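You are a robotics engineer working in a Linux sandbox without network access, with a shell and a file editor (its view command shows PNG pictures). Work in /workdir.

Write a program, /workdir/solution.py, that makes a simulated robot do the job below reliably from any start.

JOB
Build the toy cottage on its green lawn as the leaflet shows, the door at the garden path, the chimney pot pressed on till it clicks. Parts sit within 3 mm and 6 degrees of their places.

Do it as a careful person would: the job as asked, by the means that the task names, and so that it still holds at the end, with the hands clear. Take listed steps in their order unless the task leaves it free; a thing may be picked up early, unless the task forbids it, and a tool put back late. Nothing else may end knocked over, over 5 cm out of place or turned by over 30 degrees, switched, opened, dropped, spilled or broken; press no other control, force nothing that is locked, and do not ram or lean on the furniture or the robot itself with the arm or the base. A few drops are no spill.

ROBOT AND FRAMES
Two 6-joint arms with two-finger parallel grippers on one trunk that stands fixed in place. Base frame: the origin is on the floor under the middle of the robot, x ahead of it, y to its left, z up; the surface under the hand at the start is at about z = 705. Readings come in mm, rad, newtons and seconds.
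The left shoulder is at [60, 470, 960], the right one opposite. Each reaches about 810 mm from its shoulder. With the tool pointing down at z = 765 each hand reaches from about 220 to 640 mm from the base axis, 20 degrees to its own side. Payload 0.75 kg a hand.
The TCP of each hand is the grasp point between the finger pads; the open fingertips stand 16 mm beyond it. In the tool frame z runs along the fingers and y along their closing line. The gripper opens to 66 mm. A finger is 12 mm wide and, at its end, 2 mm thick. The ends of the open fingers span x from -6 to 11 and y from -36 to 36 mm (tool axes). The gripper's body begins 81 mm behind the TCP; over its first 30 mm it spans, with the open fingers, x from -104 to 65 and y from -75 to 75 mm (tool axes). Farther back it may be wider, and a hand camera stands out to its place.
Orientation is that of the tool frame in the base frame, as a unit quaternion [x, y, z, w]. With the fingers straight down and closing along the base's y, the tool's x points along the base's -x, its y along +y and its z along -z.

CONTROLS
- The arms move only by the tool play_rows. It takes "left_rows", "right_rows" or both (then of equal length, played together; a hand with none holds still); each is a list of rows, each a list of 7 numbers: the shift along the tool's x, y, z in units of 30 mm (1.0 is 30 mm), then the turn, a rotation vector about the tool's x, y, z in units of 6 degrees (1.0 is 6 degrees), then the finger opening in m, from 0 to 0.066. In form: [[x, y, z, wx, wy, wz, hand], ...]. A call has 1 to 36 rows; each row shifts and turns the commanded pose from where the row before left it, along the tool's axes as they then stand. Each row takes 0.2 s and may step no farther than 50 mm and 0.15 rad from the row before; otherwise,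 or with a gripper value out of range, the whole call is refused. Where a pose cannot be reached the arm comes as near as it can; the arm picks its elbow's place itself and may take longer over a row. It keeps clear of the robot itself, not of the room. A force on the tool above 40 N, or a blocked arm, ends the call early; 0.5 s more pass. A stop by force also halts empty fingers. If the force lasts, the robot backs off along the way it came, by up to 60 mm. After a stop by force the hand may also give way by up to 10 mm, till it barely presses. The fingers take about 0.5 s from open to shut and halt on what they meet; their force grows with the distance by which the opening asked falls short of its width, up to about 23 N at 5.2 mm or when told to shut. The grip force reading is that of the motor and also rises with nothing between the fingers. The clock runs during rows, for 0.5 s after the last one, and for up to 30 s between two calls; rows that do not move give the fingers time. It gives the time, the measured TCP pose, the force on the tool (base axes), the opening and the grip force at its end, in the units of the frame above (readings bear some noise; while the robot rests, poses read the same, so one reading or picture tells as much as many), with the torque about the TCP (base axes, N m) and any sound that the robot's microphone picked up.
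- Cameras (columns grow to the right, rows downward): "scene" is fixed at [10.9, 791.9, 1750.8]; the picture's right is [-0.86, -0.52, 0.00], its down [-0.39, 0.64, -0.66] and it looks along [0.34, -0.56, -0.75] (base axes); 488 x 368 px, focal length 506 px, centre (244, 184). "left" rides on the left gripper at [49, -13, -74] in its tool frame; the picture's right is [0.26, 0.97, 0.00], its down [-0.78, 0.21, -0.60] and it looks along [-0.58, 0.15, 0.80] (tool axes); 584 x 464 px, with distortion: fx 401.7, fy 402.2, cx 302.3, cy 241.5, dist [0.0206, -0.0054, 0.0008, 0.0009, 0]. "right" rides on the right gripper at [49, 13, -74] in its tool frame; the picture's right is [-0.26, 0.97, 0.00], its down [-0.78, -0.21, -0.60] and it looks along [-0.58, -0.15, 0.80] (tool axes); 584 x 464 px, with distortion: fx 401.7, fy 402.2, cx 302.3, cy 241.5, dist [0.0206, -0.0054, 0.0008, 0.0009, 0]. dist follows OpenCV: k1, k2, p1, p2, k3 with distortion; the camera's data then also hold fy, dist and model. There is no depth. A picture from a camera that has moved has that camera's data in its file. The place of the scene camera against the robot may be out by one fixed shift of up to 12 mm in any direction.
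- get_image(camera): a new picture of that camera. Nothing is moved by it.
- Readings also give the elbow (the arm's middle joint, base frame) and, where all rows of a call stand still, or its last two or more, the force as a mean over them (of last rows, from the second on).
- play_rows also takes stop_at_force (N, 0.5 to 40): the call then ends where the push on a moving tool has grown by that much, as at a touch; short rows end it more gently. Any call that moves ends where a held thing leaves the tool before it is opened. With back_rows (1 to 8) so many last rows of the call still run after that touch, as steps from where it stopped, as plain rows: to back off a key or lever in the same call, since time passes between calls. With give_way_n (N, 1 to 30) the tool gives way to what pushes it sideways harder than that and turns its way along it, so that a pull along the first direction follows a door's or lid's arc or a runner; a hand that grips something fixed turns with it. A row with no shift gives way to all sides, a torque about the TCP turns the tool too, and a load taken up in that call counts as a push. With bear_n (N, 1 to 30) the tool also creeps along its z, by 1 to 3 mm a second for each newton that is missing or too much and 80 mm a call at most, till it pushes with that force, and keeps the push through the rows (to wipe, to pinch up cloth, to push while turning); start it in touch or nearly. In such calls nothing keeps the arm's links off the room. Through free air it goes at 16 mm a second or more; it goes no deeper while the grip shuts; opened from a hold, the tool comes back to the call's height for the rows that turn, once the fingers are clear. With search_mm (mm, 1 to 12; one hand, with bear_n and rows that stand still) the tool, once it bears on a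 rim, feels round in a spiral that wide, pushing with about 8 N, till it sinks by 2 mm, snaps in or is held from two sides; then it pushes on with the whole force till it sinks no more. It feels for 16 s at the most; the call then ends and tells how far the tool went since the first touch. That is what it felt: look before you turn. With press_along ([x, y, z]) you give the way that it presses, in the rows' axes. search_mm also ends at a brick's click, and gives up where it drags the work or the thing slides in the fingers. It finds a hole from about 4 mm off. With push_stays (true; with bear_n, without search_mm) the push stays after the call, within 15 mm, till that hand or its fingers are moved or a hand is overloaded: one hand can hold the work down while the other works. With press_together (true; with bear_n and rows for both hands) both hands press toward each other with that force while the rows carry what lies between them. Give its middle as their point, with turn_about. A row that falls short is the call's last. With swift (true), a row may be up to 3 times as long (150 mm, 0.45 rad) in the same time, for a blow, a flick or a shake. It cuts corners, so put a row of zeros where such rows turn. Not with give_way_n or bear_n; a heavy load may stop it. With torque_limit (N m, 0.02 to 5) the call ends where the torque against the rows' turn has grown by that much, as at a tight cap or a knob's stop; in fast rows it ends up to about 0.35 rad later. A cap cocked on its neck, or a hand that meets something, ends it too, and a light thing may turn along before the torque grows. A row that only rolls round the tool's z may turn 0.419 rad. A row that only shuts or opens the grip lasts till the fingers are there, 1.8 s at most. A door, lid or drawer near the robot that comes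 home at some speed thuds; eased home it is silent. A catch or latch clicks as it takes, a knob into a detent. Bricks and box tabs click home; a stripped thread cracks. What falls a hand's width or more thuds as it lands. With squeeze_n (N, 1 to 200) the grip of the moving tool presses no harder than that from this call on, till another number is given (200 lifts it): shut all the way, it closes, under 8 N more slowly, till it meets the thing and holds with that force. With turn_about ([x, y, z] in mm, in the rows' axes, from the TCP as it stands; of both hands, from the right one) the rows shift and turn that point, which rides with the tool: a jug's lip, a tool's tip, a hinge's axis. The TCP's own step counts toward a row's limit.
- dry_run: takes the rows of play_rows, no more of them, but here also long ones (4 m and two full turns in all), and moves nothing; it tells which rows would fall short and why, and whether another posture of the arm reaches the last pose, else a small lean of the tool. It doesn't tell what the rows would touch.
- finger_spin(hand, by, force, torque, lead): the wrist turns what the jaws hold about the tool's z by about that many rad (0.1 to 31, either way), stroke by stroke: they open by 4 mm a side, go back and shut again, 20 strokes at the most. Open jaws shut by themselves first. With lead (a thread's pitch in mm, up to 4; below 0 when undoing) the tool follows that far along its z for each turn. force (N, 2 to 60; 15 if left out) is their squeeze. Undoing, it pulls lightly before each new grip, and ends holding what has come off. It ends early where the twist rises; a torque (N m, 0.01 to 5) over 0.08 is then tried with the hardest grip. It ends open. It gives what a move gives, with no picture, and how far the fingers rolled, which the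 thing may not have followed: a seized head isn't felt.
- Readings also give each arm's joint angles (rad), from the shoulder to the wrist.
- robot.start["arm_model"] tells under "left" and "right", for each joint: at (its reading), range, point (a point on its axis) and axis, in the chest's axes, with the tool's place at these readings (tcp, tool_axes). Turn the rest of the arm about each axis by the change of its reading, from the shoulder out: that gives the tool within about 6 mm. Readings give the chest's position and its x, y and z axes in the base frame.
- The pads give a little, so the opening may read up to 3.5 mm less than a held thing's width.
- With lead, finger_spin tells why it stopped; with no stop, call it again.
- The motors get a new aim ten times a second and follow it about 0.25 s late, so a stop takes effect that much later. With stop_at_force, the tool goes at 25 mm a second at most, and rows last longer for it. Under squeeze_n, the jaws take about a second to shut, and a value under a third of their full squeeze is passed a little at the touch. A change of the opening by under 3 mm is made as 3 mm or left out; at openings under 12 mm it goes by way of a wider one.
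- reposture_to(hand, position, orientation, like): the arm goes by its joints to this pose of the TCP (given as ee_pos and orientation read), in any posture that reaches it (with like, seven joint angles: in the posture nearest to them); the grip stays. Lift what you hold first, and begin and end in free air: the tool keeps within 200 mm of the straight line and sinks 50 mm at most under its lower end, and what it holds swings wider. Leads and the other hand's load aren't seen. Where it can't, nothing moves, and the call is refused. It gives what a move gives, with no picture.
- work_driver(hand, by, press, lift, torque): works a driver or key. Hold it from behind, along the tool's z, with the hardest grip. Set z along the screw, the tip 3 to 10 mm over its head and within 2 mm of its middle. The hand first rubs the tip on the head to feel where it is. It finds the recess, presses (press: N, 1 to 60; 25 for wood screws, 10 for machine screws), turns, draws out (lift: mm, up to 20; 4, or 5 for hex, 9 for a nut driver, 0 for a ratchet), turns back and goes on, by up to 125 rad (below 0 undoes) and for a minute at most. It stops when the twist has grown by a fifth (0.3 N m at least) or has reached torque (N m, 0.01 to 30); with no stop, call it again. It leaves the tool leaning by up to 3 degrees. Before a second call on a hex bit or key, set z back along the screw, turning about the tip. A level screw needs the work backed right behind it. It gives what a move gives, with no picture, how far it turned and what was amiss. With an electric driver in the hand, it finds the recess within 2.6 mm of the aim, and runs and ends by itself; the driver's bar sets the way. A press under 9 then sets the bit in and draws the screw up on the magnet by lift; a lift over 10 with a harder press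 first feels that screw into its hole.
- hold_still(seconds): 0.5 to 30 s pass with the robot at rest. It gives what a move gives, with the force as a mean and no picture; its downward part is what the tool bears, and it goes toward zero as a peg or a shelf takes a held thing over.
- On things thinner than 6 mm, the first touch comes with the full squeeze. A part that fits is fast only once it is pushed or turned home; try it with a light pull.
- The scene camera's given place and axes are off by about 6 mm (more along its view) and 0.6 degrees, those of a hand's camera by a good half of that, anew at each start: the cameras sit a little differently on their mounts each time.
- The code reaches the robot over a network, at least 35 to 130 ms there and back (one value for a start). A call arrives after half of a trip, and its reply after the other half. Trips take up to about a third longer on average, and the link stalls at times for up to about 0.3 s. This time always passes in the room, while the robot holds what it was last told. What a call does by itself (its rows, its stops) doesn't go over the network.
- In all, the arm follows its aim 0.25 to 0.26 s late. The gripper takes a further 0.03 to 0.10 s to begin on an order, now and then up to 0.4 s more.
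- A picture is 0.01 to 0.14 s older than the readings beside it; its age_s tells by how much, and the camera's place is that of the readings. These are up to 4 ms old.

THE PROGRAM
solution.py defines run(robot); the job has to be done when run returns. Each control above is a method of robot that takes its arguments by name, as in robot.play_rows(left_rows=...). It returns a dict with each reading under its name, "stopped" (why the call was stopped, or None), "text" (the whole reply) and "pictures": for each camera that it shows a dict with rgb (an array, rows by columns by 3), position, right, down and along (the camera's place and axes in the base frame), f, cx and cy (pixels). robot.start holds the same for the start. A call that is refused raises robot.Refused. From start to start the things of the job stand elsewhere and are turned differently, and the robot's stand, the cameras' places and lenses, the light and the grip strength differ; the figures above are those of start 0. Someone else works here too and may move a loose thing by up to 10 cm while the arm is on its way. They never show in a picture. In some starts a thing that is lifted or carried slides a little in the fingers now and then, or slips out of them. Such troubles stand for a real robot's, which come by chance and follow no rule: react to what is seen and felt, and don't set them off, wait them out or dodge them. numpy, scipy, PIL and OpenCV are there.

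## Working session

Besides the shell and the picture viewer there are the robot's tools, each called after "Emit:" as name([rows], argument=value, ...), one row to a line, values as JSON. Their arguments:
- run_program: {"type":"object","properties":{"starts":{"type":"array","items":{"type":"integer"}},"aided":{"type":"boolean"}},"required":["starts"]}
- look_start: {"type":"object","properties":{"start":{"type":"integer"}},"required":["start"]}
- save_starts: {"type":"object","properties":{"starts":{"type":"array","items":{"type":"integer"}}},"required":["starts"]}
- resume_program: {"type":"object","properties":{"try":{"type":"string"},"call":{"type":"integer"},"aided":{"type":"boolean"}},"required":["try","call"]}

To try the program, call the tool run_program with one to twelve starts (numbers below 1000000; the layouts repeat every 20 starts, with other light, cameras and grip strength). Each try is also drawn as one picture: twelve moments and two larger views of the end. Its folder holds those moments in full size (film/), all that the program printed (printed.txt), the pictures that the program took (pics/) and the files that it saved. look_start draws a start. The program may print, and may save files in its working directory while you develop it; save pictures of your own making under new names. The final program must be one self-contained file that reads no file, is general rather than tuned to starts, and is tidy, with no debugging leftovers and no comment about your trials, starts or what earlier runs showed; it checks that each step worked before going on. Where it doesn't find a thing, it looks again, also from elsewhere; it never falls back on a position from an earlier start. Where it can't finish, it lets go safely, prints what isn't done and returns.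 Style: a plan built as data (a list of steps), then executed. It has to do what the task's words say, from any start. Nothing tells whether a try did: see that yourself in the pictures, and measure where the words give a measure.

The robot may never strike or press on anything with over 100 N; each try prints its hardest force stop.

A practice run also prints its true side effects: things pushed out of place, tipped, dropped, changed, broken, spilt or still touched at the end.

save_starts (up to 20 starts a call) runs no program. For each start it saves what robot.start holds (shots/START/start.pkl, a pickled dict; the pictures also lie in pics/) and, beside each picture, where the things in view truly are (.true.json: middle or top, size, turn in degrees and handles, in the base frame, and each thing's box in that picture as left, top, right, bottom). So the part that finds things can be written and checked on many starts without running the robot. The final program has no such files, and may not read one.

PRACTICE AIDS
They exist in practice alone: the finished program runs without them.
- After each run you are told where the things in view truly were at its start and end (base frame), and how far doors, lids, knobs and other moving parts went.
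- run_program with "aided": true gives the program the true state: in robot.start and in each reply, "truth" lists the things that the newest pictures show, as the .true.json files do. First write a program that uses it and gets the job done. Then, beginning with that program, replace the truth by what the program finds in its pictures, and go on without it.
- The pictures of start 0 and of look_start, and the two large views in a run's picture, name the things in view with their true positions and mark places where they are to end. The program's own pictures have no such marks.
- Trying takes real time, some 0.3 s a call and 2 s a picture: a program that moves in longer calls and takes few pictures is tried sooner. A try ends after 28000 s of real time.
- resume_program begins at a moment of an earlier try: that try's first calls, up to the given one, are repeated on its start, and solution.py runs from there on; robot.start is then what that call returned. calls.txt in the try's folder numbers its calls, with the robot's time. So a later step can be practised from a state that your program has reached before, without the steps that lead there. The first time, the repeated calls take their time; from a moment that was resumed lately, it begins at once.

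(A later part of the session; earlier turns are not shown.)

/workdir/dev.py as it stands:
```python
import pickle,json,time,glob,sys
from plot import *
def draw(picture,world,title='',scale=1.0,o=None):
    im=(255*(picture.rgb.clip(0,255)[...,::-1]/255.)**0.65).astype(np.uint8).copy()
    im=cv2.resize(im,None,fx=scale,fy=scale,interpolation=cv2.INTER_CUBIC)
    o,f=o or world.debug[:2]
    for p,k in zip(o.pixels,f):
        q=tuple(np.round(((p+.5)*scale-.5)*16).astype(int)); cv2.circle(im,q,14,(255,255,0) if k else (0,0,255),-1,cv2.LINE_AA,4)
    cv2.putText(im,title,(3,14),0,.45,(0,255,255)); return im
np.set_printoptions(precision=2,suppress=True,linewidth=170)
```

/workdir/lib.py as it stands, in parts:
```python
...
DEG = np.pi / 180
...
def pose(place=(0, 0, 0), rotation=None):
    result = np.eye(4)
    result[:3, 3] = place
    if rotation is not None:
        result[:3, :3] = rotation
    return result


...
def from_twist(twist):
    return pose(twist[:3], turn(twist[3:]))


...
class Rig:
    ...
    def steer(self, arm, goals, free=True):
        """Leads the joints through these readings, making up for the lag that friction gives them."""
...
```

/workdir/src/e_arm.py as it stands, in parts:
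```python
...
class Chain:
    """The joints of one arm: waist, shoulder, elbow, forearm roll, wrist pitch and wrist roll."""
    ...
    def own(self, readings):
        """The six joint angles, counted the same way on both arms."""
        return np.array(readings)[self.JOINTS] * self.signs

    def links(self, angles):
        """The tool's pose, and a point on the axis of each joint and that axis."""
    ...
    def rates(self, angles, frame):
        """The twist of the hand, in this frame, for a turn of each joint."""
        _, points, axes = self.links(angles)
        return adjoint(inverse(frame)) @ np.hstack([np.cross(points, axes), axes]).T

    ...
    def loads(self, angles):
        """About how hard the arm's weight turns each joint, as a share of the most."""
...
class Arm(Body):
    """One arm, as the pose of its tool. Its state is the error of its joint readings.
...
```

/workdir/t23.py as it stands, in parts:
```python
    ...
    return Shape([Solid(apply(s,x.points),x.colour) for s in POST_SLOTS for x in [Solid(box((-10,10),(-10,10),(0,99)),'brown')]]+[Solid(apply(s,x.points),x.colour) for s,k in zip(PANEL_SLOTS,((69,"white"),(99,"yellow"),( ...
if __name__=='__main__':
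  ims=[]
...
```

```bash
cd /workdir && cat > t33.py <<'E'
from fit import *
S=pickle.load(open(glob.glob('runs/%s/steer.pkl'%sys.argv[1])[0],'rb'))
np.set_printoptions(precision=1,suppress=True,linewidth=220,floatmode='fixed')
f=lambda v:' '.join('%6.1f'%x for x in v*1e3)
for i,(n,a0,aim0,goal,aim,a1,load,k,F) in list(enumerate(S))[int(sys.argv[2]):int(sys.argv[3])]:
    print('%3d'%i,n[0],'%2d'%k,'want',f(goal-a0),'| err',f(a1-goal),'| lag0',f((aim0-a0)[:3]),'| lag1',f(aim-a1))
E
python3 t33.py 018_start1 0 60
```

```text
  0 l  4 want    2.8   75.3   21.8    0.4  -97.5   12.8 | err   -1.5   -0.9   -4.0   -0.8    3.6    0.1 | lag0    3.8  -28.1    3.3 | lag1    3.5   -2.9    4.0    3.8   -7.4    2.9
  1 l  4 want   -0.1   77.7   24.6    4.4 -100.1    0.5 | err    0.8   -1.4    0.1    3.4   -0.2   -5.8 | lag0    4.4   -4.7    6.5 | lag1    3.8   -2.0    1.5   -0.2   -4.4    8.7
  2 l  7 want    0.1 -149.7  -44.3   -2.3  195.4    3.1 | err    4.7    1.6    1.6   -3.0    0.5    4.7 | lag0    3.6   -3.2    0.3 | lag1   -1.3  -25.9  -10.3    0.2    0.7   -0.3
  3 l  3 want   -0.3   15.1   33.9   -0.7  -56.8   -6.6 | err    1.8    7.5   -8.0    0.5    7.2    0.9 | lag0    3.1  -12.1   -4.8 | lag1    1.6  -11.3    9.1   -2.6  -11.5   -3.9
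  4 l  1 want   -2.1   -5.9    4.8    0.0   -4.2    0.0 | err    0.8    2.8    6.5   -1.3   -5.1   -0.0 | lag0    1.6  -11.3    9.1 | lag1   -2.8  -52.0   -2.2   -1.3   -1.0   -3.9
  5 l  1 want    0.0   -5.6   -0.9    0.0    0.0    0.0 | err   -0.4   -4.5    1.6   -0.1   -2.0   -0.0 | lag0   -2.8  -52.0   -2.2 | lag1   -2.4  -46.3  -11.9   -1.1    0.9   -3.8
  6 l  1 want    0.0    4.0    0.0    0.0    0.0    0.0 | err   -0.4   -1.1   -3.4   -1.9   -0.0   -0.3 | lag0   -2.4  -46.3  -11.9 | lag1   -2.0   -7.2   -8.5    0.8    1.0   -3.5
  7 l  1 want    0.0    4.8    0.0    0.0    0.0    0.0 | err    0.2    1.9   -2.2    0.0    4.2    0.1 | lag0   -2.0   -7.2   -8.5 | lag1   -2.2   -9.6   -6.3    0.8   -3.2   -3.6
  8 l  1 want    0.0   -3.9    1.5    0.0    0.0    0.0 | err   -0.2    2.9   -1.1   -0.1    0.8   -0.0 | lag0   -2.2   -9.6   -6.3 | lag1   -2.1  -51.1    2.8    0.8   -4.0   -3.6
  9 l  1 want    0.0   -2.3    0.0    0.0    0.0    0.0 | err   -0.0    1.9   -0.0    0.0    0.2    0.0 | lag0   -2.1  -51.1    2.8 | lag1   -2.1  -51.8    2.8    0.8   -4.3   -3.6
 10 l  1 want    1.7   -3.6    1.5    0.0    0.0    0.0 | err   -0.0    1.3    0.9    0.0   -1.0    0.6 | lag0   -1.6  -53.2    5.2 | lag1    2.5  -52.3    1.2    0.4   -4.8   -3.8
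 11 l  2 want   -1.6   13.3   10.2    2.8  -25.3    1.8 | err   -0.4    2.5    2.9   -2.6    2.2    0.9 | lag0    2.0  -51.3    1.5 | lag1   -2.0  -11.3   -1.1    5.2   -7.1    2.2
 12 l  2 want    5.3   28.6  -30.5  -10.2   14.9    5.2 | err   -1.0   -1.6   -0.3    1.6   -2.5    2.2 | lag0   -1.6  -12.1    0.0 | lag1    3.5   -7.3  -10.5   -4.0    3.7    0.9
 13 l  6 want    0.1  -57.2  -45.6    0.1  102.7   -0.1 | err    1.4   -2.8   -0.5   -1.6   -2.4    1.5 | lag0    3.0   -7.6  -10.2 | lag1    1.5  -49.1  -10.5   -1.2    3.7   -0.7
 14 l  4 want    4.3   59.5   26.3   -6.4  -82.9   17.6 | err   -2.7   -7.7   -1.1    0.3    5.4   -8.0 | lag0    2.4  -30.5    1.4 | lag1    5.0    0.8    2.4   -2.9  -10.3   11.1
 15 l  1 want    2.1    6.5    0.0    0.0    0.0    0.0 | err   -2.8   -4.6    3.8    0.0   -5.2    0.2 | lag0    5.0    0.8    2.4 | lag1    6.2    2.4   -1.4   -3.0   -5.1   10.9
 16 l  4 want    3.6   73.4   13.1    4.0  -84.1    8.4 | err    1.4    2.7   -4.2   -0.2    3.4   -3.4 | lag0    6.6    3.1   -2.7 | lag1    3.2   -2.2    5.9    2.9   -9.7    8.5
 17 l  1 want   -1.4   -1.6    2.2    0.0    0.0    0.0 | err    0.2   -1.6    4.9    1.6   -7.5    6.6 | lag0    3.2   -2.2    5.9 | lag1   -2.4  -29.5   -1.5    1.3   -2.2    1.9
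 18 l  7 want    0.4 -128.7  -40.5   -1.0  170.3    0.6 | err    1.0    2.8    3.6   -4.0   -2.9    6.7 | lag0   -1.8  -29.3   -1.6 | lag1    3.0  -31.7  -13.1    1.3    4.1   -1.0
 19 l  3 want   -2.1   23.9   21.8   -2.1  -47.3   -2.5 | err   -1.6    5.3   -1.6    2.0   -0.1   -3.0 | lag0    3.0   -6.7  -11.9 | lag1   -0.6   -8.0    2.6   -4.1   -6.0   -0.1
 20 l  1 want    0.5   -5.3    1.6    0.0    0.0    0.0 | err    0.4   -2.2    7.0   -5.2   -4.8    0.1 | lag0   -0.6   -8.0    2.6 | lag1    2.7  -45.0   -5.4    1.1   -1.2   -0.3
 21 l  1 want    2.4    0.0   -2.5    0.0    0.0    0.0 | err   -2.2   -0.6    1.4   -0.1   -0.7   -2.0 | lag0    2.7  -45.0   -5.4 | lag1    5.2  -44.4  -12.6    1.2   -0.6    1.7
 22 l  1 want    2.3    2.0   -4.5    0.0    3.9    0.0 | err   -1.0    0.9    0.7    3.5   -3.4   -0.0 | lag0    5.2  -44.4  -12.6 | lag1    4.9   -6.8  -12.4   -2.3    5.1    1.7
 23 l  1 want   -0.8    0.0   -2.3    0.0    5.0    0.0 | err   -2.4    0.5   -0.4   -0.0   -2.0   -3.0 | lag0    4.9   -6.8  -12.4 | lag1    0.9   -7.2  -11.6   -2.3    4.5    4.7
 24 l  1 want    2.5    1.3    0.0    0.0    0.0    6.4 | err   -0.1    4.0   -5.7   -0.1    6.5   -3.5 | lag0    0.9   -7.2  -11.6 | lag1    4.4  -10.4   -5.9   -2.2   -1.9    7.3
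 25 l  1 want    0.0   -3.5    1.6    0.0    0.0    0.0 | err    2.0   -3.4    4.9   -2.1   -3.8    4.2 | lag0    4.4  -10.4   -5.9 | lag1    2.4  -42.6   -6.1   -0.1    1.9    3.1
 26 l  2 want   -2.7   17.7    9.2    4.8  -27.2   -3.0 | err    2.7   -5.7   -3.0   -2.9   -1.6    2.2 | lag0    1.8  -41.5   -6.5 | lag1   -3.3   -3.1   -0.1    5.6   -4.5   -4.6
```

```bash
cd /workdir && cat fit.py | head -30; cat > t34.py <<'E'
from fit import *
st=pickle.load(open('shots/4/start.pkl','rb')) if glob.glob('shots/4/start.pkl') else None
R=pickle.load(open(glob.glob('runs/%s/raw.pkl'%sys.argv[1])[0],'rb'))
ch=Chain(st['arm_model']['left'],np.array(st['chest position']))
X=[];Y=[];L=[]
for r in R:
    if r[0]!='play_rows' or 'left_rows' not in r[1]: continue
    aim,q=r[3][0]; d=r[2]
    tool=ch.tool(q); J=ch.rates(q,pose(tool[:3,3]))
    tau=J.T@np.r_[d['left_ft_force'],np.array(d['left_moment'])*1000]
    X.append(aim-q);Y.append(tau);L.append(ch.loads(q))
X=np.array(X)*1e3;Y=np.array(Y)/1e3;L=np.array(L)
for j in range(6):
    A=np.c_[Y[:,j],L[:,j],np.ones(len(X))]; c=np.linalg.lstsq(A,X[:,j],rcond=None)[0]
    print(j,c,'std lag',X[:,j].std(),'resid',(X[:,j]-A@c).std(),'diff resid',np.diff(X[:,j]-A@c).std())
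for i in range(40): print(i,np.round(X[i],1),np.round(Y[i],2))
E
python3 t34.py 018_start4
```

```text
from lib import *
exec(open('dev.py').read())
from scipy.spatial import cKDTree
def fit(groups,params,sig,its=5,reach=4):
    """groups: list of (world, [view]); view=(picture,camera,bodies,setup); setup(params) sets shapes/opening. All world states persist (no jitter model)."""
    names=list(params); p=np.array([params[k] for k in names],float); p0=p.copy(); sig=np.array([sig.get(k,sig.get('*',1)) for k in names])
    states=[getattr(w,'state0',np.zeros(len(w.covariance))).copy() for w,_ in groups]
    for it in range(its):
        H=np.diag(1/sig**2); g=-(p-p0)/sig**2; back=[]; res=[]
        for gi,(w,views) in enumerate(groups):
            n=len(w.covariance); Pi=np.linalg.inv(w.covariance+1e-12*np.eye(n))
            A=np.zeros((n+len(p),)*2); b=np.zeros(n+len(p)); A[:n,:n]=Pi; b[:n]=-Pi@states[gi]
            for pic,cam,bodies,setup in views:
                setup(dict(zip(names,p))); o=w.outline(pic,cam,bodies)
                if len(o.pixels)<5: continue
                off,su=pic.find_edges(o.pixels,o.normals,o.inner,o.outer,reach)
                k=(su*np.exp(-(off/reach)**2)).argmax(1); r=off[np.arange(len(k)),k]; su=su[np.arange(len(k)),k]
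                J=np.zeros((len(r),len(p)))
                for j in range(len(p)):
                    q=p.copy(); q[j]+=0.02; setup(dict(zip(names,q))); o2=w.outline(pic,cam,bodies)
                    d,i=cKDTree(np.c_[o2.pixels,20*o2.normals]).query(np.c_[o.pixels,20*o.normals])
                    J[:,j]=((o2.pixels[i]-o.pixels)*o.normals).sum(1)/0.02*(d<4)
                setup(dict(zip(names,p)))
                W=o.weights*(su>0.2)/o.blur**2/(1+(r/(o.blur*max(1.2,4-it)))**2)/8; F=np.c_[w.response(o,cam,bodies),J]
                A+=(F.T*W)@F; b+=F.T@(W*r); res+=list(np.abs(r[su>0.2]))
                pic.dbg=(o,(su>0.2)&(np.abs(r)<1+o.blur))
            K=np.linalg.solve(A[:n,:n],np.c_[A[:n,n:],b[:n]]); H+=A[n:,n:]-A[n:,:n]@K[:,:-1]; g+=b[n:]-A[n:,:n]@K[:,-1]; back.append(K)
        dp=np.linalg.solve(H,g); p+=dp
        for gi,(w,_) in enumerate(groups):
            d=back[gi][:,-1]-back[gi][:,:-1]@dp; w.correct(d); states[gi]+=d
0 [-1.89  0.   -0.24] std lag 2.7562485878272422 resid 2.577250408185171 diff resid 2.668572509183928
1 [ -5.94 -32.84   3.44] std lag 22.064679433221393 resid 16.309440140517918 diff resid 19.496126619501084
2 [-1.54 -4.15 -2.51] std lag 6.650544229926582 resid 4.738702923198615 diff resid 5.933658604221008
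3 [ 1.07 -9.61 -0.43] std lag 2.861698292312901 resid 2.408795792117983 diff resid 2.812095272224366
4 [ 0.32 -4.2  -0.4 ] std lag 4.906940335678276 resid 4.72881682371319 diff resid 5.852978764117745
5 [-8.17 77.69  0.7 ] std lag 3.166381243914309 resid 3.124431009480375 diff resid 3.5392857781360876
0 [ -2.9  -1.5 -12.4   6.4   7.    1. ] [ 1.59  0.19  3.12 -0.39  1.63 -0.02]
1 [ 3.1 -0.6  1.   3.6 -3.8 -2.4] [-0.58 -1.99 -1.52 -0.03  0.27 -0.01]
2 [-1.8 -0.9  2.   4.2 -4.1  0.4] [ 0.31 -1.8  -1.33  0.3   0.33 -0.05]
3 [-2.4 -2.7  1.7  4.3 -4.2  0.4] [ 0.27 -1.33 -0.28  0.12  0.83 -0.07]
4 [-2.2 -2.9  1.4  4.2 -2.6 -3.5] [-0.32 -3.78 -3.58  0.33 -0.23 -0.09]
5 [ -0.1 -35.  -20.3  -1.2   9.9  -1. ] [ 0.08  2.65  1.14 -0.22 -1.   -0.  ]
6 [-2.7 -6.  -3.5  8.4 -7.1 -4. ] [ 0.48 -1.73 -0.09  0.06  0.74 -0.04]
7 [  3.5 -49.6  -3.2   1.   -5.4   1.1] [ 0.11  3.82  2.99 -0.29  1.06 -0.06]
8 [ -3.3 -50.7   6.5   0.9  -5.6  -0.7] [ 0.05 -0.26 -4.72  0.19 -3.41 -0.08]
9 [ -2.8 -51.2  -0.3   0.1  -1.7  -0.8] [-0.75  0.11 -4.63 -0.01 -3.44 -0.06]
10 [ -1.8 -52.8  -1.7  -1.9  -0.1   2.9] [ 0.07  1.7  -2.43  0.05 -2.56 -0.03]
11 [ -1.2 -54.2  -9.2  -2.5  -2.5   2.9] [ 0.08  5.09  3.32 -0.17  0.76  0.08]
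12 [ -1.2 -53.6  -5.4  -1.9  -6.8   3. ] [-0.58  5.01  3.02 -0.3   0.46  0.04]
13 [ -1.  -53.2  -4.1  -2.1  -7.    3. ] [ 0.1   2.93  0.68 -0.01 -0.37  0.05]
14 [ 2.8 -6.1  0.7 -2.3 -7.2  3. ] [-0.82 -2.83 -1.83  0.14 -0.3   0.11]
15 [  1.4  -2.7 -12.   -0.8   8.   -0.6] [ 0.03  0.4   3.88 -0.1   2.68  0.06]
16 [  0.7  -5.2 -11.7   3.3   8.4  -3.6] [ 0.03 -0.12  2.37 -0.03  1.7   0.07]
17 [  1.5 -51.8 -15.   -0.3   5.4  -0.6] [ 0.03  4.7   2.6  -0.07  0.21  0.1 ]
18 [ -4.6 -35.1  -2.4   3.8  -0.2  -7.9] [-0.11  2.06 -0.08  0.01 -1.03  0.05]
19 [-3.1 -3.7  3.2  2.  -3.5 -0.5] [-0.38 -2.13 -1.71  0.2  -0.14  0.03]
20 [-3.9 -3.8  5.4  2.4 -3.4 -0.5] [ 0.47 -2.08 -1.65  0.46 -0.03  0.04]
21 [-1.9 -4.   1.8  2.5 -3.2 -0.5] [-0.02 -1.79 -1.72  0.23 -0.11 -0.01]
22 [ 1.5 -0.9 -0.2  0.7 -3.4 -2.1] [ 0.27 -2.23 -1.65  0.2   0.09 -0.08]
23 [ 1.3 -0.9 -1.7 -1.5  0.4 -2.3] [-0.59 -3.68 -2.95  0.1  -0.3  -0.1 ]
24 [  0.8 -38.3 -13.3   4.3   5.   -3.9] [-0.06  3.46  2.26 -0.32 -0.16  0.04]
25 [-0.  -8.4  0.9 -2.4 -3.7  4.8] [ 0.74 -2.59 -1.72  0.27 -0.24 -0.04]
26 [ -0.1 -57.7   3.1  -3.9  -8.6   7.6] [ 0.86  3.16  0.78  0.1  -0.68 -0.  ]
27 [  2.6 -58.5   4.3  -2.2  -8.9   6.8] [-0.82  0.12 -4.38  0.   -3.77  0.04]
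28 [  3.8 -55.6  -9.5  -2.5  -7.1   6.4] [-0.05  4.19  2.18 -0.23  0.31 -0.07]
29 [ 1.8 -5.8 -7.1  1.   0.   2.9] [-0.44 -2.73 -2.32  0.07 -0.73  0.03]
30 [  1.2 -50.2  -6.8   3.   -4.    0.6] [-0.85  0.29 -3.69 -0.01 -3.33  0.05]
31 [  1.7  -1.5 -15.3   2.    0.   -1.1] [-0.6   0.1   2.49 -0.17  2.37  0.  ]
32 [-2.6 -7.2 -9.3 -0.4 -0.9  2.6] [ 1.09  1.08  3.45  0.09  2.53 -0.03]
33 [ -2.2 -54.5  -3.7   0.9  -4.2  -0.6] [-0.15 -0.24 -4.49  0.16 -3.7  -0.01]
34 [ -2.1 -54.1  -0.2   1.   -4.1   2.4] [-0.28  0.48 -3.5  -0.07 -3.28 -0.03]
35 [  2.9 -52.6  -4.9   1.   -1.1   2.3] [-0.7   0.33 -4.31 -0.08 -3.83  0.01]
36 [  3.  -52.3  -4.9   0.9  -0.9   2.3] [-0.14  0.49 -3.72  0.05 -3.44 -0.02]
37 [  2.9 -51.2  -6.1   0.8  -0.3   2.3] [-0.43  0.76 -3.18 -0.07 -3.05 -0.01]
38 [  2.3 -51.5  -6.1   0.7  -0.2   2.2] [-1.2  -0.24 -4.22 -0.25 -3.6  -0.02]
39 [ -2.8 -10.2   2.6   4.9  -8.9  -0.8] [-0.56 -1.34  0.12 -0.26  0.83 -0.06]
```

```bash
cd /workdir && ls runs; for e in ex2 ex3 ex11 ex12 ex13; do echo "== $e"; cat $e.py | cut -c1-220 | head -40; done
```

```text
002_start1
003_start14
003_start4
004_start8
005_start2
006_start1
007_start1
008_start1
009_start1
010_start1
011_start1
012_start0
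012_start11
012_start13
012_start18
012_start3
012_start7
013_start1
014_start1
014_start4
015_start1
016_start1
017_start1
018_start1
018_start4
== ex2
def run(robot):
    rng=np.random.default_rng(0)
    A={h:Arm(robot,h) for h in ('left','right')}
    C={h:Chain(robot.start['arm_model'][h],np.array(robot.start['chest position'])) for h in A}
    lawn=np.array(things(robot,'lawn')[0]['centre'])
    rec=[]
    for h,o,sg in (('left','right',1),('right','left',-1)):
        A[o].go([350,-sg*300,1000],DOWN)
        a=A[h];c=C[h]
        R=Rz(-sg*45+180)@Ry(20)@DOWN
        R=Rz(-sg*45+180*0)@Ry(10)@DOWN
        a.go([lawn[0]-60,lawn[1]+sg*60,850],R)
        q0,_=c.ik(a.p,a.R,np.array(a.last[h+'_joint angles'])[[0,1,3,4,5,6]])
        tri=np.r_[np.arange(0,12),np.arange(12,-12,-1),np.arange(-12,6)]*0.003
        seq=[np.ones(6)*t*np.array([1,1,-1,2,2,2]) for t in tri]
        seq+=[rng.uniform(-1,1,6)*np.array([.06,.05,.06,.2,.15,.3]) for i in range(16)]
        for k,dq in enumerate(seq):
            p,R=c.fk(q0+dq); a.go(p,R)
            r1=a.last
            r2=None
            if k>=len(tri)+8: r2=robot.hold_still(seconds=2.0)
            im=robot.get_image(camera=h) if k%2==0 or k>=len(tri) else None
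            rec.append((h,q0+dq,r1,r2,im))
    pickle.dump((robot.start,rec),open('rec.pkl','wb'))
== ex3
def run(robot):
    L=Arm(robot,'left');Q=Arm(robot,'right')
    import builtins; P=builtins.print
    L.go([380,280,960],DOWN); Q.go([380,-280,960],DOWN)
    def S(a,tag,cam=None):
        r=robot.get_image(camera=cam or a.h); LOG.append((tag,cam or a.h,r,dict(a.last)))
    for a,sg in ((L,1),(Q,-1)):
        a.go([330,sg*560,900],Rz(sg*40)@DOWN)
        for g in (0.066,0.044,0.022,0.005,0.0):
            a.grip(g,5); S(a,'open%g'%g)
        a.grip(0.066,4)
        a.go([380,sg*280,1000],DOWN)
    # right camera looks at the left gripper
    L.go([400,150,960],DOWN)
    Q.go([400,-200,1000],Rz(90)@Ry(-45)@DOWN)
    Q.go([400,-130,1020],Rz(90)@Ry(-54)@DOWN)
    for yaw in (0,-45,-90,-135,-180):
        L.go([400,150,960],Rz(yaw)@DOWN); Q.last=L.last; S(Q,'grip%d'%yaw); S(Q,'grip%d'%yaw,'scene')
    L.go([400,150,960],Rz(-90)@DOWN); L.grip(0.005,4); Q.last=L.last; S(Q,'shut')
    pickle.dump((robot.start,LOG),open('log.pkl','wb'))
== ex11
def run(robot):
  try:
    job=aid_setup(robot); rig=job.rig; b=Builder(job); L=job.lawn; S=rig.left.chain.shoulder
    job.look(job.overlook(job.rack.middle(),(400,450)))
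    job.look(job.overlook(L.middle(),(300,350,400)))
    def probe(arm,seat):
        p=arm.held; o=rig.other(arm)
        def where():
            b.check_hold(arm); job.look(o); return tw(to_twist(inverse(above(seat(),16))@p.placed()))
        for dx,dy in ((0,0),(.8,0),(-.8,0),(0,.8),(0,-.8),(1.6,0),(-1.6,0),(0,1.6),(0,-1.6),(2.5,0),(0,2.5),(0,0)):
            T=lambda h: seat()@shift(dx,dy,16+h)
            b.align(arm,lambda:T(2),np.eye(4),spreads(.3,1,.3,.4))
            say('PROBE',dx,dy,where(),arm.force)
            for h in (0,-2,-4,-6):
                rig.glide(arm,T(h),p.local,free=False); k=tw(to_twist(inverse(above(seat(),16))@p.placed())); say('PROBE   ',h,k,arm.force)
            say('PROBE  seen',where())
            rig.glide(arm,above(p.placed(),10),p.local)
        raise Trouble('done')
    b.fit(job.posts[0],L,shift(-55,40,-16),probe)
  except Exception:
    import traceback; say(traceback.format_exc())
  finally: finish()
== ex12
def run(robot):
  try:
    job=aid_setup(robot); rig=job.rig; b=Builder(job); L=job.lawn; S=rig.left.chain.shoulder
    job.look(job.overlook(job.rack.middle(),(400,450)))
    job.look(job.overlook(L.middle(),(300,350,400)))
    def squeeze(arm,n): rig.call('play_rows',**{arm.name+'_rows':[[0]*7]*3},squeeze_n=n)
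    def probe(arm,seat):
        p=arm.held; o=rig.other(arm); w=job.world
        def where():
            p.loosen(np.array([1,.2,2,1*DEG,1*DEG,.2*DEG]),inverse(p.local)); b.check_hold(arm); job.look(o); return tw(to_twist(inverse(above(seat(),16))@p.placed()))
        b.align(arm,lambda:seat()@shift(0,0,36),np.eye(4),spreads(1,1,1,1))
        log=[]; TR['quiet']=True
        for j in range(6):
            for d in (1,1,1,-1,-1,-1,-1,1,1):
                g=arm.angles.copy(); g[j]+=d*(4,4,5,10,10,20)[j]*1e-3; rig.steer(arm,[g])
                sl=slice(arm.slot.start+12,arm.slot.stop); w.covariance[sl,sl]+=np.eye(6)*2e-3**2
                job.look(arm); log.append((j,d,arm.aim,arm.angles,arm.true_angles(),inverse(L.placed())@arm.placed(),arm.force))
        pickle.dump((log,L.placed(),[arm.chain.rates(l[4],arm.placed()) for l in log]),open('hyst.pkl','wb')); TR['quiet']=False
        for n,(dx,dy) in zip((3,3,3,3,3,1.5,1.5,1.5,1.5),((1.5,0),(-1.5,0),(0,1.5),(0,-1.5),(1.5,1.5),(1.5,0),(-1.5,0),(0,1.5),(0,-1.5))):
            T=lambda h: seat()@shift(dx,dy,16+h)
            b.align(arm,lambda:T(2),np.eye(4),spreads(.5,1,.3,.4))
            squeeze(arm,n)
            say('PROBE',n,dx,dy,where(),arm.force,arm.opening,arm.squeeze)
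            rig.glide(arm,T(-6),p.local,3,free=False); k=tw(to_twist(inverse(above(seat(),16))@p.placed())); say('PROBE   ',k,arm.force)
            say('PROBE  seen',where(),arm.opening)
            squeeze(arm,200)
            rig.glide(arm,above(p.placed(),10),p.local)
        raise Trouble('done')
    b.fit(job.posts[0],L,shift(-55,40,-16),probe)
  except Exception:
    import traceback; say(traceback.format_exc())
  finally: finish()
== ex13
def run(robot):
  try:
    job=aid_setup(robot); rig=job.rig; b=Builder(job); L=job.lawn; arm=rig.left
    r=robot.get_image(camera='left'); say(list(r), r['text'], {k:v for k,v in r['pictures']['left'].items() if k!='rgb'})
    TR['quiet']=True
    rig.park(rig.right)
    T=L.placed()@shift(-55,40,110)
    goto=lambda T: rig.travel(arm,min(arm.postures(T),key=lambda o:o[1])[0])
    goto(pose(T[:3,3])@spin(z=-.7)@DOWNWARD)
    def still():
        rig.shoot(arm); rig.call('hold_still',seconds=.5); rig.shoot(arm); rig.play(arm,[],3)
    still()
    for centre in (0,1):
        rig.glide(arm,above(arm.placed(),-10)); still()
        if centre:
            rig.play(arm,[arm.angles+arm.lags(arm.angles).mean(0)],1); still()
        for j,a in ((0,6),(1,25),(2,8),(4,8)):
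            a0=arm.aim.copy()
            for d in (1,1.5,2,0,-1,-1.5,-2,0):
                g=a0.copy(); g[j]+=d*a*1e-3; rig.play(arm,[g],1)
  except Exception:
    import traceback; say(traceback.format_exc())
  finally: finish()
```

```bash
cd /workdir && head -c 2500 runs/018_start1/calls.txt; echo; cat runs/018_start1/printed.txt | head -20; grep -h "joints allow" -r runs/*/printed.txt runs/*/trace.txt | head -5
```

```text
1 1.5 s reposture_to
2 1.6 s get_image
3 4.1 s reposture_to
4 5.7 s reposture_to
5 5.8 s get_image
6 7.4 s play_rows
7 9.7 s reposture_to
8 9.8 s get_image
9 11.8 s play_rows
10 11.9 s get_image
11 13.6 s play_rows
12 15.0 s play_rows
13 17.4 s play_rows
14 17.5 s get_image
15 20.6 s reposture_to
16 20.7 s get_image
17 22.3 s reposture_to
18 24.4 s reposture_to
19 24.6 s get_image
20 24.8 s get_image
21 26.4 s play_rows
22 27.6 s play_rows
23 28.6 s play_rows
24 29.9 s play_rows
25 30.9 s play_rows
26 32.2 s play_rows
27 33.2 s play_rows
28 33.3 s get_image
29 33.5 s get_image
30 34.8 s play_rows
31 36.0 s play_rows
32 37.4 s play_rows
33 37.5 s get_image
34 37.7 s get_image
35 39.1 s play_rows
36 40.6 s play_rows
37 42.8 s play_rows
38 42.9 s get_image
39 43.2 s get_image
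40 45.7 s reposture_to
41 46.9 s play_rows
42 47.0 s get_image
43 48.9 s play_rows
44 50.0 s play_rows
45 50.1 s get_image
46 51.8 s play_rows
47 53.0 s play_rows
48 54.5 s play_rows
49 56.7 s play_rows
50 56.8 s get_image
51 58.6 s reposture_to
52 58.8 s get_image
53 60.9 s reposture_to
54 61.0 s get_image
55 61.2 s get_image
56 63.0 s play_rows
57 64.2 s play_rows
58 65.2 s play_rows
59 66.5 s play_rows
60 67.5 s play_rows
61 68.5 s play_rows
62 69.8 s play_rows
63 69.9 s get_image
64 70.1 s get_image
65 71.5 s play_rows
66 72.9 s play_rows

left joints allow a turn about the tool's z of: [3.316, -2.618]
dict_keys(['stopped', 'text', 'clock', 'left_ee_pos', 'left_orientation', 'left_ft_force', 'left_mean force', 'left_moment', 'left_opening', 'left_gripper_force', 'left_joint angles', 'left_elbow', 'right_ee_pos', 'right_orientation', 'right_ft_force', 'right_mean force', 'right_moment', 'right_opening', 'right_gripper_force', 'right_joint angles', 'right_elbow', "left joints allow a turn about the tool's z of", 'chest position', 'chest axes', 'truth', 'pictures'])
  call 6 play_rows stopped None ["left joints allow a turn about the tool's z of: [2.443, -3.491]"]
  call 9 play_rows stopped None ["left joints allow a turn about the tool's z of: [3.665, -2.443]"]
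  call 11 play_rows stopped None ["left joints allow a turn about the tool's z of: [3.665, -2.443]"]
```

```bash
cd /workdir && cat > t35.py <<'E'
from fit import *
R=pickle.load(open(glob.glob('runs/017*/raw.pkl')[0],'rb'))
f=lambda v:' '.join('%6.1f'%x for x in v*1e3)
prev=None
for r in R:
    aim,q=r[3][0]
    if prev is not None: print('%-10s'%r[0][:10],'daim',f(aim-prev[0]),'| dq',f(q-prev[1]),'| lag',f(aim-q))
    prev=aim,q
E
python3 t35.py
```

```text
reposture_ daim    0.0    0.0    0.0    0.0    0.0    0.0 | dq  482.5  631.6 -253.7    1.4 -386.3 -209.0 | lag -482.6 -631.6  253.5   -1.4  386.2  209.0
shoot      daim  484.7  629.5 -270.4    4.7 -386.5 -218.3 | dq    0.1    1.2    0.5    0.3   -2.3    0.2 | lag    2.0   -3.3  -17.5    2.9    2.1   -9.4
hold_still daim    0.0    0.0    0.0    0.0    0.0    0.0 | dq    0.8    3.8   -7.1   -0.2    1.7   -0.1 | lag    1.2   -7.1  -10.4    3.2    0.4   -9.3
shoot      daim    0.0    0.0    0.0    0.0    0.0    0.0 | dq   -0.4   -1.6    2.1    0.0   -1.8   -0.2 | lag    1.6   -5.5  -12.5    3.1    2.1   -9.1
play_rows  daim    0.0    0.0    0.0    0.0    0.0    0.0 | dq    0.4    1.4   -2.4    0.2    1.3    0.1 | lag    1.1   -7.0  -10.1    2.9    0.9   -9.3
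play_rows  daim    0.0   19.7   18.0    0.0  -30.2    0.0 | dq    0.1   17.6    7.5    0.1  -25.8   -2.0 | lag    1.0   -4.9    0.4    2.9   -3.6   -7.3
shoot      daim    0.0    0.0    0.0    0.0    0.0    0.0 | dq    0.3   -1.4    1.9   -0.5   -1.0   -0.2 | lag    0.7   -3.5   -1.6    3.4   -2.6   -7.1
hold_still daim    0.0    0.0    0.0    0.0    0.0    0.0 | dq    0.1    1.6   -0.8    0.1    0.7   -0.9 | lag    0.6   -5.0   -0.8    3.3   -3.3   -6.3
shoot      daim    0.0    0.0    0.0    0.0    0.0    0.0 | dq    0.0   -1.1    1.6   -0.1   -1.2    0.9 | lag    0.6   -3.9   -2.4    3.4   -2.1   -7.2
play_rows  daim    0.0    0.0    0.0    0.0    0.0    0.0 | dq    0.4    1.6   -1.1    0.3    1.1   -0.8 | lag    0.2   -5.5   -1.3    3.1   -3.2   -6.3
play_rows  daim    6.0    0.0    0.0    0.0    0.0    0.0 | dq    4.8    1.8   -0.1   -0.4    0.0   -0.3 | lag    1.3   -7.4   -1.2    3.5   -3.2   -6.1
play_rows  daim    3.0    0.0    0.0    0.0    0.0    0.0 | dq    3.9    1.2   -0.3    0.6    0.2    0.2 | lag    0.5   -8.6   -0.9    2.9   -3.5   -6.3
play_rows  daim    3.0    0.0    0.0    0.0    0.0    0.0 | dq    4.3    2.4    0.2   -0.2    0.0    0.9 | lag   -0.9  -11.0   -1.1    3.1   -3.5   -7.2
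play_rows  daim  -12.0    0.0    0.0    0.0    0.0    0.0 | dq   -7.9   -0.3    1.7   -0.1   -4.4   -2.8 | lag   -4.9  -10.7   -2.8    3.2    0.9   -4.4
play_rows  daim   -6.0    0.0    0.0    0.0    0.0    0.0 | dq   -6.3    0.0    0.6   -0.1    2.6   -0.4 | lag   -4.6  -10.7   -3.3    3.3   -1.7   -4.0
play_rows  daim   -3.0    0.0    0.0    0.0    0.0    0.0 | dq   -3.1    0.6   -0.8    0.4    1.3    0.2 | lag   -4.5  -11.3   -2.5    2.8   -3.0   -4.2
play_rows  daim   -3.0    0.0    0.0    0.0    0.0    0.0 | dq   -2.2    0.3    0.1   -0.1   -0.1   -2.0 | lag   -5.3  -11.6   -2.6    2.9   -3.0   -2.2
play_rows  daim   12.0    0.0    0.0    0.0    0.0    0.0 | dq    5.9    0.1   -0.2   -0.1   -0.1   -0.1 | lag    0.8  -11.7   -2.4    3.0   -2.8   -2.1
play_rows  daim    0.0   25.0    0.0    0.0    0.0    0.0 | dq    0.8   17.9    0.4   -0.0   -1.4    0.2 | lag    0.0   -4.6   -2.9    3.1   -1.4   -2.3
play_rows  daim    0.0   12.5    0.0    0.0    0.0    0.0 | dq    0.2   14.3   -0.0    0.0   -1.9    0.1 | lag   -0.2   -6.4   -2.8    3.0    0.6   -2.3
play_rows  daim    0.0   12.5    0.0    0.0    0.0    0.0 | dq   -0.2   11.8    0.2   -0.3    0.1    0.0 | lag   -0.0   -5.7   -3.0    3.4    0.5   -2.3
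play_rows  daim    0.0  -50.0    0.0    0.0    0.0    0.0 | dq    0.3   -8.3   -1.3    2.8    6.9   -1.8 | lag   -0.3  -47.4   -1.7    0.5   -6.4   -0.5
play_rows  daim    0.0  -25.0    0.0    0.0    0.0    0.0 | dq   -0.2  -28.7   -1.2    1.0   -0.4   -0.2 | lag   -0.2  -43.7   -0.5   -0.5   -6.1   -0.3
play_rows  daim    0.0  -12.5    0.0    0.0    0.0    0.0 | dq   -0.0  -12.0   -0.2   -2.9   -0.0    2.3 | lag   -0.1  -44.1   -0.3    2.4   -6.0   -2.7
play_rows  daim    0.0  -12.5    0.0    0.0    0.0    0.0 | dq    0.0  -10.8   -0.1    2.4    0.4   -0.7 | lag   -0.1  -45.9   -0.3    0.1   -6.4   -1.9
play_rows  daim    0.0   50.0    0.0    0.0    0.0    0.0 | dq    0.1    8.1    1.0   -0.9   -5.0    0.1 | lag   -0.3   -4.0   -1.2    0.9   -1.4   -2.1
play_rows  daim    0.0    0.0    8.0    0.0    0.0    0.0 | dq   -0.3    0.9   10.7   -0.0   -1.9   -0.1 | lag   -0.0   -4.9   -3.9    0.9    0.5   -2.0
play_rows  daim    0.0    0.0    4.0    0.0    0.0    0.0 | dq   -0.0    1.5    1.2   -0.0   -0.2   -0.0 | lag   -0.0   -6.4   -1.1    0.9    0.8   -2.0
play_rows  daim    0.0    0.0    4.0    0.0    0.0    0.0 | dq    0.4    0.0    1.6   -0.2    2.1    0.1 | lag   -0.4   -6.4    1.3    1.1   -1.3   -2.1
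play_rows  daim    0.0    0.0  -16.0    0.0    0.0    0.0 | dq   -0.4    1.1   -3.4    0.0   -0.0   -0.1 | lag   -0.0   -7.6  -11.3    1.1   -1.3   -2.0
play_rows  daim    0.0    0.0   -8.0    0.0    0.0    0.0 | dq    0.4    0.9   -9.1    0.0    1.7    0.1 | lag   -0.4   -8.4  -10.3    1.1   -3.0   -2.1
play_rows  daim    0.0    0.0   -4.0    0.0    0.0    0.0 | dq   -0.4    1.9   -9.6    0.0    1.0   -0.1 | lag   -0.0  -10.3   -4.7    1.0   -3.9   -2.0
play_rows  daim    0.0    0.0   -4.0    0.0    0.0    0.0 | dq   -0.2    0.6   -5.4   -0.2    2.9   -0.0 | lag    0.2  -11.0   -3.4    1.3   -6.8   -2.0
play_rows  daim    0.0    0.0   16.0    0.0    0.0    0.0 | dq    0.6    0.2   14.8    0.2   -7.6    0.1 | lag   -0.4  -11.2   -2.2    1.1    0.8   -2.1
play_rows  daim    0.0    0.0    0.0    0.0    8.0    0.0 | dq   -0.0    0.2    0.2   -0.0   -0.0   -0.0 | lag   -0.4  -11.4   -2.4    1.1    8.8   -2.1
play_rows  daim    0.0    0.0    0.0    0.0    4.0    0.0 | dq   -0.4    0.2    0.6    0.1   12.3   -0.1 | lag   -0.0  -11.6   -3.0    1.0    0.5   -2.0
play_rows  daim    0.0    0.0    0.0    0.0    4.0    0.0 | dq    0.0    0.2    0.0   -0.0   -0.1   -0.0 | lag   -0.0  -11.7   -3.0    1.0    4.6   -2.0
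play_rows  daim    0.0    0.0    0.0    0.0  -16.0    0.0 | dq    0.1    0.1    0.1   -0.3   -8.0    0.0 | lag   -0.1  -11.8   -3.1    1.3   -3.3   -2.1
play_rows  daim    0.0    0.0    0.0    0.0   -8.0    0.0 | dq    0.1    0.1   -0.0    0.1   -5.8    0.0 | lag   -0.2  -11.9   -3.0    1.2   -5.5   -2.1
play_rows  daim    0.0    0.0    0.0    0.0   -4.0    0.0 | dq   -0.0   -0.1    0.1    0.2   -0.4   -0.0 | lag   -0.1  -11.8   -3.1    1.0   -9.2   -2.1
play_rows  daim    0.0    0.0    0.0    0.0   -4.0    0.0 | dq   -0.2    0.5   -0.7   -0.2   -3.3   -0.0 | lag    0.0  -12.3   -2.5    1.3   -9.9   -2.0
play_rows  daim    0.0    0.0    0.0    0.0   16.0    0.0 | dq   -0.0    0.1    0.3    0.1    2.1   -0.0 | lag    0.1  -12.3   -2.7    1.1    4.1   -2.0
play_rows  daim    0.0   25.8    9.1    0.0  -32.6    0.0 | dq    0.2   17.6    7.4   -0.1  -27.4    0.0 | lag   -0.1   -4.1   -1.0    1.2   -1.1   -2.1
shoot      daim    0.0    0.0    0.0    0.0    0.0    0.0 | dq    0.1   -1.2    1.3   -0.7   -0.9   -0.1 | lag   -0.2   -2.8   -2.3    1.9   -0.2   -1.9
hold_still daim    0.0    0.0    0.0    0.0    0.0    0.0 | dq   -0.0    2.0   -1.0    0.5    1.0   -0.3 | lag   -0.2   -4.8   -1.2    1.4   -1.1   -1.7
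shoot      daim    0.0    0.0    0.0    0.0    0.0    0.0 | dq    0.2   -1.7    1.8   -0.5   -1.2    0.3 | lag   -0.4   -3.2   -3.0    1.9    0.0   -2.0
play_rows  daim    0.0    0.0    0.0    0.0    0.0    0.0 | dq   -0.1    1.4   -0.6    0.5    0.6   -0.3 | lag   -0.3   -4.6   -2.4    1.4   -0.6   -1.7
play_rows  daim    0.3  -18.4   -2.4   -1.4   -0.7    1.7 | dq   -0.1    0.1   -0.0   -0.2    1.2    0.0 | lag    0.1  -23.1   -4.8    0.2   -2.5   -0.0
shoot      daim    0.0    0.0    0.0    0.0    0.0    0.0 | dq    0.5   -1.0    1.4   -0.7   -0.7    0.8 | lag   -0.5  -22.1   -6.2    0.9   -1.9   -0.8
hold_still daim    0.0    0.0    0.0    0.0    0.0    0.0 | dq   -0.5    1.2   -2.5    0.7    1.3   -0.8 | lag    0.1  -23.3   -3.7    0.2   -3.2   -0.0
shoot      daim    0.0    0.0    0.0    0.0    0.0    0.0 | dq    0.4   -1.2    1.6   -0.7   -0.9    0.7 | lag   -0.3  -22.1   -5.3    0.9   -2.2   -0.7
play_rows  daim    0.0    0.0    0.0    0.0    0.0    0.0 | dq   -0.1    0.9   -1.9   -0.8    0.6   -0.4 | lag   -0.2  -23.0   -3.4    1.7   -2.9   -0.3
play_rows  daim    6.0    0.0    0.0    0.0    0.0    0.0 | dq    4.1   -0.2   -0.2    0.3    0.0    2.4 | lag    1.7  -22.8   -3.2    1.4   -2.9   -2.7
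play_rows  daim    3.0    0.0    0.0    0.0    0.0    0.0 | dq    4.2    0.2   -0.0   -0.3   -0.1   -0.0 | lag    0.5  -22.9   -3.2    1.6   -2.8   -2.7
play_rows  daim    3.0    0.0    0.0    0.0    0.0    0.0 | dq    4.2   -0.2    0.4   -0.3   -0.0    1.5 | lag   -0.7  -22.8   -3.6    2.0   -2.7   -4.2
play_rows  daim  -12.0    0.0    0.0    0.0    0.0    0.0 | dq   -7.5    0.2   -1.4    0.1    0.8    0.3 | lag   -5.2  -22.9   -2.2    1.9   -3.6   -4.5
play_rows  daim   -6.0    0.0    0.0    0.0    0.0    0.0 | dq   -6.2    0.2   -0.6    0.2   -0.3   -0.0 | lag   -5.0  -23.1   -1.6    1.6   -3.2   -4.5
play_rows  daim   -3.0    0.0    0.0    0.0    0.0    0.0 | dq   -4.5   -0.1   -0.3   -0.3    1.6   -0.1 | lag   -3.5  -23.0   -1.4    1.9   -4.8   -4.4
play_rows  daim   -3.0    0.0    0.0    0.0    0.0    0.0 | dq   -2.0   -0.0   -0.9    0.2   -0.6   -1.4 | lag   -4.4  -23.0   -0.5    1.7   -4.2   -2.9
play_rows  daim   12.0    0.0    0.0    0.0    0.0    0.0 | dq    6.0   -0.5    0.8   -0.1    0.3   -0.1 | lag    1.6  -22.5   -1.3    1.7   -4.5   -2.9
play_rows  daim    0.0   25.0    0.0    0.0    0.0    0.0 | dq   -0.4   10.2    0.1   -0.0   -1.6   -0.1 | lag    1.9   -7.6   -1.4    1.8   -2.9   -2.8
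play_rows  daim    0.0   12.5    0.0    0.0    0.0    0.0 | dq    0.4   10.6   -0.3    0.1   -0.4   -0.5 | lag    1.5   -5.7   -1.1    1.7   -2.5   -2.3
play_rows  daim    0.0   12.5    0.0    0.0    0.0    0.0 | dq    0.4   11.9    0.4   -0.1   -2.3    0.1 | lag    1.1   -5.1   -1.5    1.8   -0.2   -2.4
play_rows  daim    0.0  -50.0    0.0    0.0    0.0    0.0 | dq   -0.2   -8.9    1.4    2.2   -0.8    0.3 | lag    1.3  -46.1   -2.9   -0.5    0.6   -2.6
play_rows  daim    0.0  -25.0    0.0    0.0    0.0    0.0 | dq    0.1  -30.7    0.1    1.4    0.2   -1.7 | lag    1.2  -40.4   -3.0   -1.9    0.4   -0.9
play_rows  daim    0.0  -12.5    0.0    0.0    0.0    0.0 | dq   -0.2   -9.5   -0.2   -1.5    2.0   -2.4 | lag    1.5  -43.4   -2.8   -0.4   -1.6    1.5
play_rows  daim    0.0  -12.5    0.0    0.0    0.0    0.0 | dq   -0.4  -14.2    0.6    0.6    0.4    1.8 | lag    1.9  -41.7   -3.4   -1.0   -2.0   -0.3
play_rows  daim    0.0   50.0    0.0    0.0    0.0    0.0 | dq    0.6    7.2    6.2    0.2   -4.6    0.1 | lag    1.3    1.1   -9.6   -1.2    2.6   -0.4
play_rows  daim    0.0    0.0    8.0    0.0    0.0    0.0 | dq    0.2    5.4    5.2   -0.6   -1.7    0.1 | lag    1.2   -4.3   -6.8   -0.6    4.3   -0.5
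play_rows  daim    0.0    0.0    4.0    0.0    0.0    0.0 | dq    0.0    3.4    0.3   -0.0    7.1    0.0 | lag    1.2   -7.7   -3.1   -0.6   -2.8   -0.5
play_rows  daim    0.0    0.0    4.0    0.0    0.0    0.0 | dq    0.0    0.4    0.2   -0.2    0.3    0.0 | lag    1.1   -8.0    0.8   -0.4   -3.1   -0.6
play_rows  daim    0.0    0.0  -16.0    0.0    0.0    0.0 | dq   -0.2    1.5    0.2    0.1   -3.3   -0.1 | lag    1.3   -9.5  -15.4   -0.5    0.1   -0.5
play_rows  daim    0.0    0.0   -8.0    0.0    0.0    0.0 | dq    0.4    1.6  -15.8   -0.1    3.0    0.1 | lag    0.9  -11.1   -7.6   -0.4   -2.9   -0.6
play_rows  daim    0.0    0.0   -4.0    0.0    0.0    0.0 | dq   -0.0    1.0   -5.7    0.0   -0.7   -0.0 | lag    0.9  -12.0   -5.9   -0.4   -2.2   -0.6
play_rows  daim    0.0    0.0   -4.0    0.0    0.0    0.0 | dq   -0.2    0.8   -1.7   -0.1   -2.5   -0.0 | lag    1.1  -12.8   -8.2   -0.4    0.3   -0.6
play_rows  daim    0.0    0.0   16.0    0.0    0.0    0.0 | dq   -0.2   -0.1   10.7   -0.1   -2.2   -0.5 | lag    1.3  -12.8   -2.9   -0.3    2.6   -0.1
play_rows  daim    0.0    0.0    0.0    0.0    8.0    0.0 | dq    0.2    0.3    0.7   -0.4    0.7    0.1 | lag    1.0  -13.1   -3.6    0.1    9.8   -0.2
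play_rows  daim    0.0    0.0    0.0    0.0    4.0    0.0 | dq    0.4    0.2    0.4    0.3   14.2    0.1 | lag    0.6  -13.2   -4.0   -0.2   -0.3   -0.3
play_rows  daim    0.0    0.0    0.0    0.0    4.0    0.0 | dq    0.0    0.0    0.0    0.0    0.0    0.0 | lag    0.6  -13.2   -4.0   -0.2    3.7   -0.3
play_rows  daim    0.0    0.0    0.0    0.0  -16.0    0.0 | dq    0.2    0.1   -0.2   -0.1   -2.1    0.0 | lag    0.5  -13.3   -3.8   -0.1  -10.3   -0.3
play_rows  daim    0.0    0.0    0.0    0.0   -8.0    0.0 | dq    0.1   -0.1   -0.6   -1.6  -14.4    0.2 | lag    0.4  -13.2   -3.2    1.5   -3.8   -0.5
play_rows  daim    0.0    0.0    0.0    0.0   -4.0    0.0 | dq    0.1    0.0   -0.1    0.0   -0.1    0.0 | lag    0.3  -13.3   -3.1    1.4   -7.8   -0.5
play_rows  daim    0.0    0.0    0.0    0.0   -4.0    0.0 | dq   -0.2    0.4   -0.1   -0.1   -3.5   -0.0 | lag    0.5  -13.6   -3.0    1.5   -8.3   -0.5
play_rows  daim    0.0    0.0    0.0    0.0   16.0    0.0 | dq    0.0    0.0   -0.2   -0.0    4.8    0.0 | lag    0.5  -13.7   -2.7    1.5    2.9   -0.5
```

```bash
cd /workdir && cat > t36.py <<'E'
from fit import *
import itertools
def load(run,start):
    st=pickle.load(open('shots/%d/start.pkl'%start,'rb')); R=pickle.load(open(glob.glob('runs/%s/raw.pkl'%run)[0],'rb'))
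    ch=Chain(st['arm_model']['left'],np.array(st['chest position'])); out=[]; q=None
    R=[r for r in R if r[0]!='shoot']
    for a,b in zip(R,R[1:]):
        q0,q1=a[3][0][1],b[3][0][1]
        if b[0]=='reposture_to' and b[1]['hand']=='left': out.append(('set',ch.own(b[1]['like'])))
        elif b[0]=='play_rows' and 'left_rows' in b[1]: out.append(('rows',np.array(b[1]['left_rows'])[:,:6]*np.repeat([30,6*DEG],3),q0,q1,ch.loads(q1)))
    return ch,out
def rv(R):
    v=0.5*np.array([R[2,1]-R[1,2],R[0,2]-R[2,0],R[1,0]-R[0,1]]); return v
def ik(ch,T,q,lam,w,tp,tr,minit=0):
    for it in range(60):
        t,P,A=ch.links(q); ep=(T[:3,3]-t[:3,3])/1000; er=rv(T[:3,:3]@t[:3,:3].T)
        if it>=minit and np.linalg.norm(ep)<tp and np.linalg.norm(er)<tr: break
        J=np.vstack([np.cross(A,t[:3,3]-P).T/1000,w*A.T]); q=q+J.T@np.linalg.solve(J@J.T+lam**2*np.eye(6),np.r_[ep,w*er])
    return q
def commands(ch,out,par,sub):
    res=[];qc=None
    for o in out:
        if o[0]=='set': qc=o[1].copy(); T=ch.tool(qc); continue
        if qc is None: continue
        tr=[]
        for row in o[1]:
            for k in range(1,sub+1):
                qc=ik(ch,T@from_twist(row*k/sub),qc,*par); tr.append(qc)
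            T=T@from_twist(row)
        res.append((np.array(tr),o[2],o[3],o[4]))
    return res
def score(res):
    # play operator per joint with band = centre +- half, linear in load
    errs=[];pars=[]
    n=max(len(r[0]) for r in res); C=np.array([np.vstack([r[0],np.repeat(r[0][-1:],n-len(r[0]),0)]) for r in res]); Q0=np.array([r[1] for r in res]);Q1=np.array([r[2] for r in res]);L=np.array([r[3] for r in res])
    from scipy.optimize import least_squares
    for j in range(6):
        def f(p):
            q=Q0[:,j].copy(); hi=(p[0]+p[1]*L[:,j])*1e-3; lo=(p[2]+p[3]*L[:,j])*1e-3
            for k in range(n): q=np.clip(q,C[:,k,j]-hi,C[:,k,j]-lo)
            return np.r_[(q-Q1[:,j])*1e3,0.05*p]
        s=least_squares(f,np.array([Arm.LAG[0,j],Arm.LAG_LOADED[0,j],Arm.LAG[1,j],Arm.LAG_LOADED[1,j]])*1e3,loss='soft_l1'); errs.append(np.mean(np.abs(s.fun[:-4]))); pars.append(s.x)
    return np.array(errs),np.array(pars)
if __name__=='__main__':
    D=[load('017_start1',1),load('018_start1',1)]
    def ev(par,sub): return score(sum([commands(ch,o,par,sub) for ch,o in D],[]))[0]
    print('exact',ev((0.001,1,1e-6,1e-6),1))
    out=[]
    for lam,w,tp,tr,sub in itertools.product((0.02,0.05,0.1),(0.2,0.4,1),(5e-4,1e-3,2e-3),(0.01,),(1,2)):
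        e=ev((lam,w,tp,tr),sub); out.append((e.sum(),lam,w,tp,tr,sub,e))
    for o in sorted(out,key=lambda o:o[0])[:15]: print(*o)
E
time python3 t36.py
```

```text
exact [0.68 1.08 1.4  0.64 1.83 0.97]
6.4651623900524315 0.05 0.2 0.001 0.01 2 [0.68 1.03 1.43 0.62 1.73 0.97]
6.470055364468617 0.1 1 0.001 0.01 2 [0.66 1.06 1.48 0.64 1.65 0.98]
6.488946258841817 0.05 0.4 0.001 0.01 2 [0.68 1.03 1.41 0.63 1.76 0.97]
6.50547109806068 0.05 1 0.001 0.01 2 [0.68 1.04 1.41 0.64 1.77 0.97]
6.527928795617747 0.02 0.2 0.001 0.01 2 [0.68 1.06 1.4  0.63 1.78 0.97]
6.535920782401349 0.05 0.4 0.0005 0.01 2 [0.68 1.03 1.43 0.63 1.8  0.97]
6.540814630697659 0.05 1 0.0005 0.01 2 [0.68 1.03 1.42 0.64 1.81 0.97]
6.545422789048882 0.05 0.2 0.0005 0.01 2 [0.67 1.02 1.46 0.62 1.8  0.97]
6.546543316013588 0.02 0.4 0.001 0.01 2 [0.68 1.07 1.4  0.63 1.79 0.97]
6.549562760630022 0.02 0.2 0.0005 0.01 2 [0.68 1.06 1.4  0.63 1.81 0.97]
6.549902558048401 0.02 0.2 0.0005 0.01 1 [0.68 1.06 1.41 0.63 1.81 0.97]
6.552187922390778 0.02 1 0.001 0.01 2 [0.68 1.07 1.4  0.63 1.79 0.97]
6.5624470444765866 0.02 0.4 0.0005 0.01 1 [0.68 1.06 1.4  0.63 1.82 0.97]
6.563378451192737 0.1 0.4 0.001 0.01 2 [0.66 1.11 1.52 0.63 1.66 0.97]
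6.56356083911318 0.02 0.4 0.0005 0.01 2 [0.68 1.07 1.4  0.63 1.82 0.97]
real	0m4.119s
user	0m4.129s
sys	0m0.124s
```

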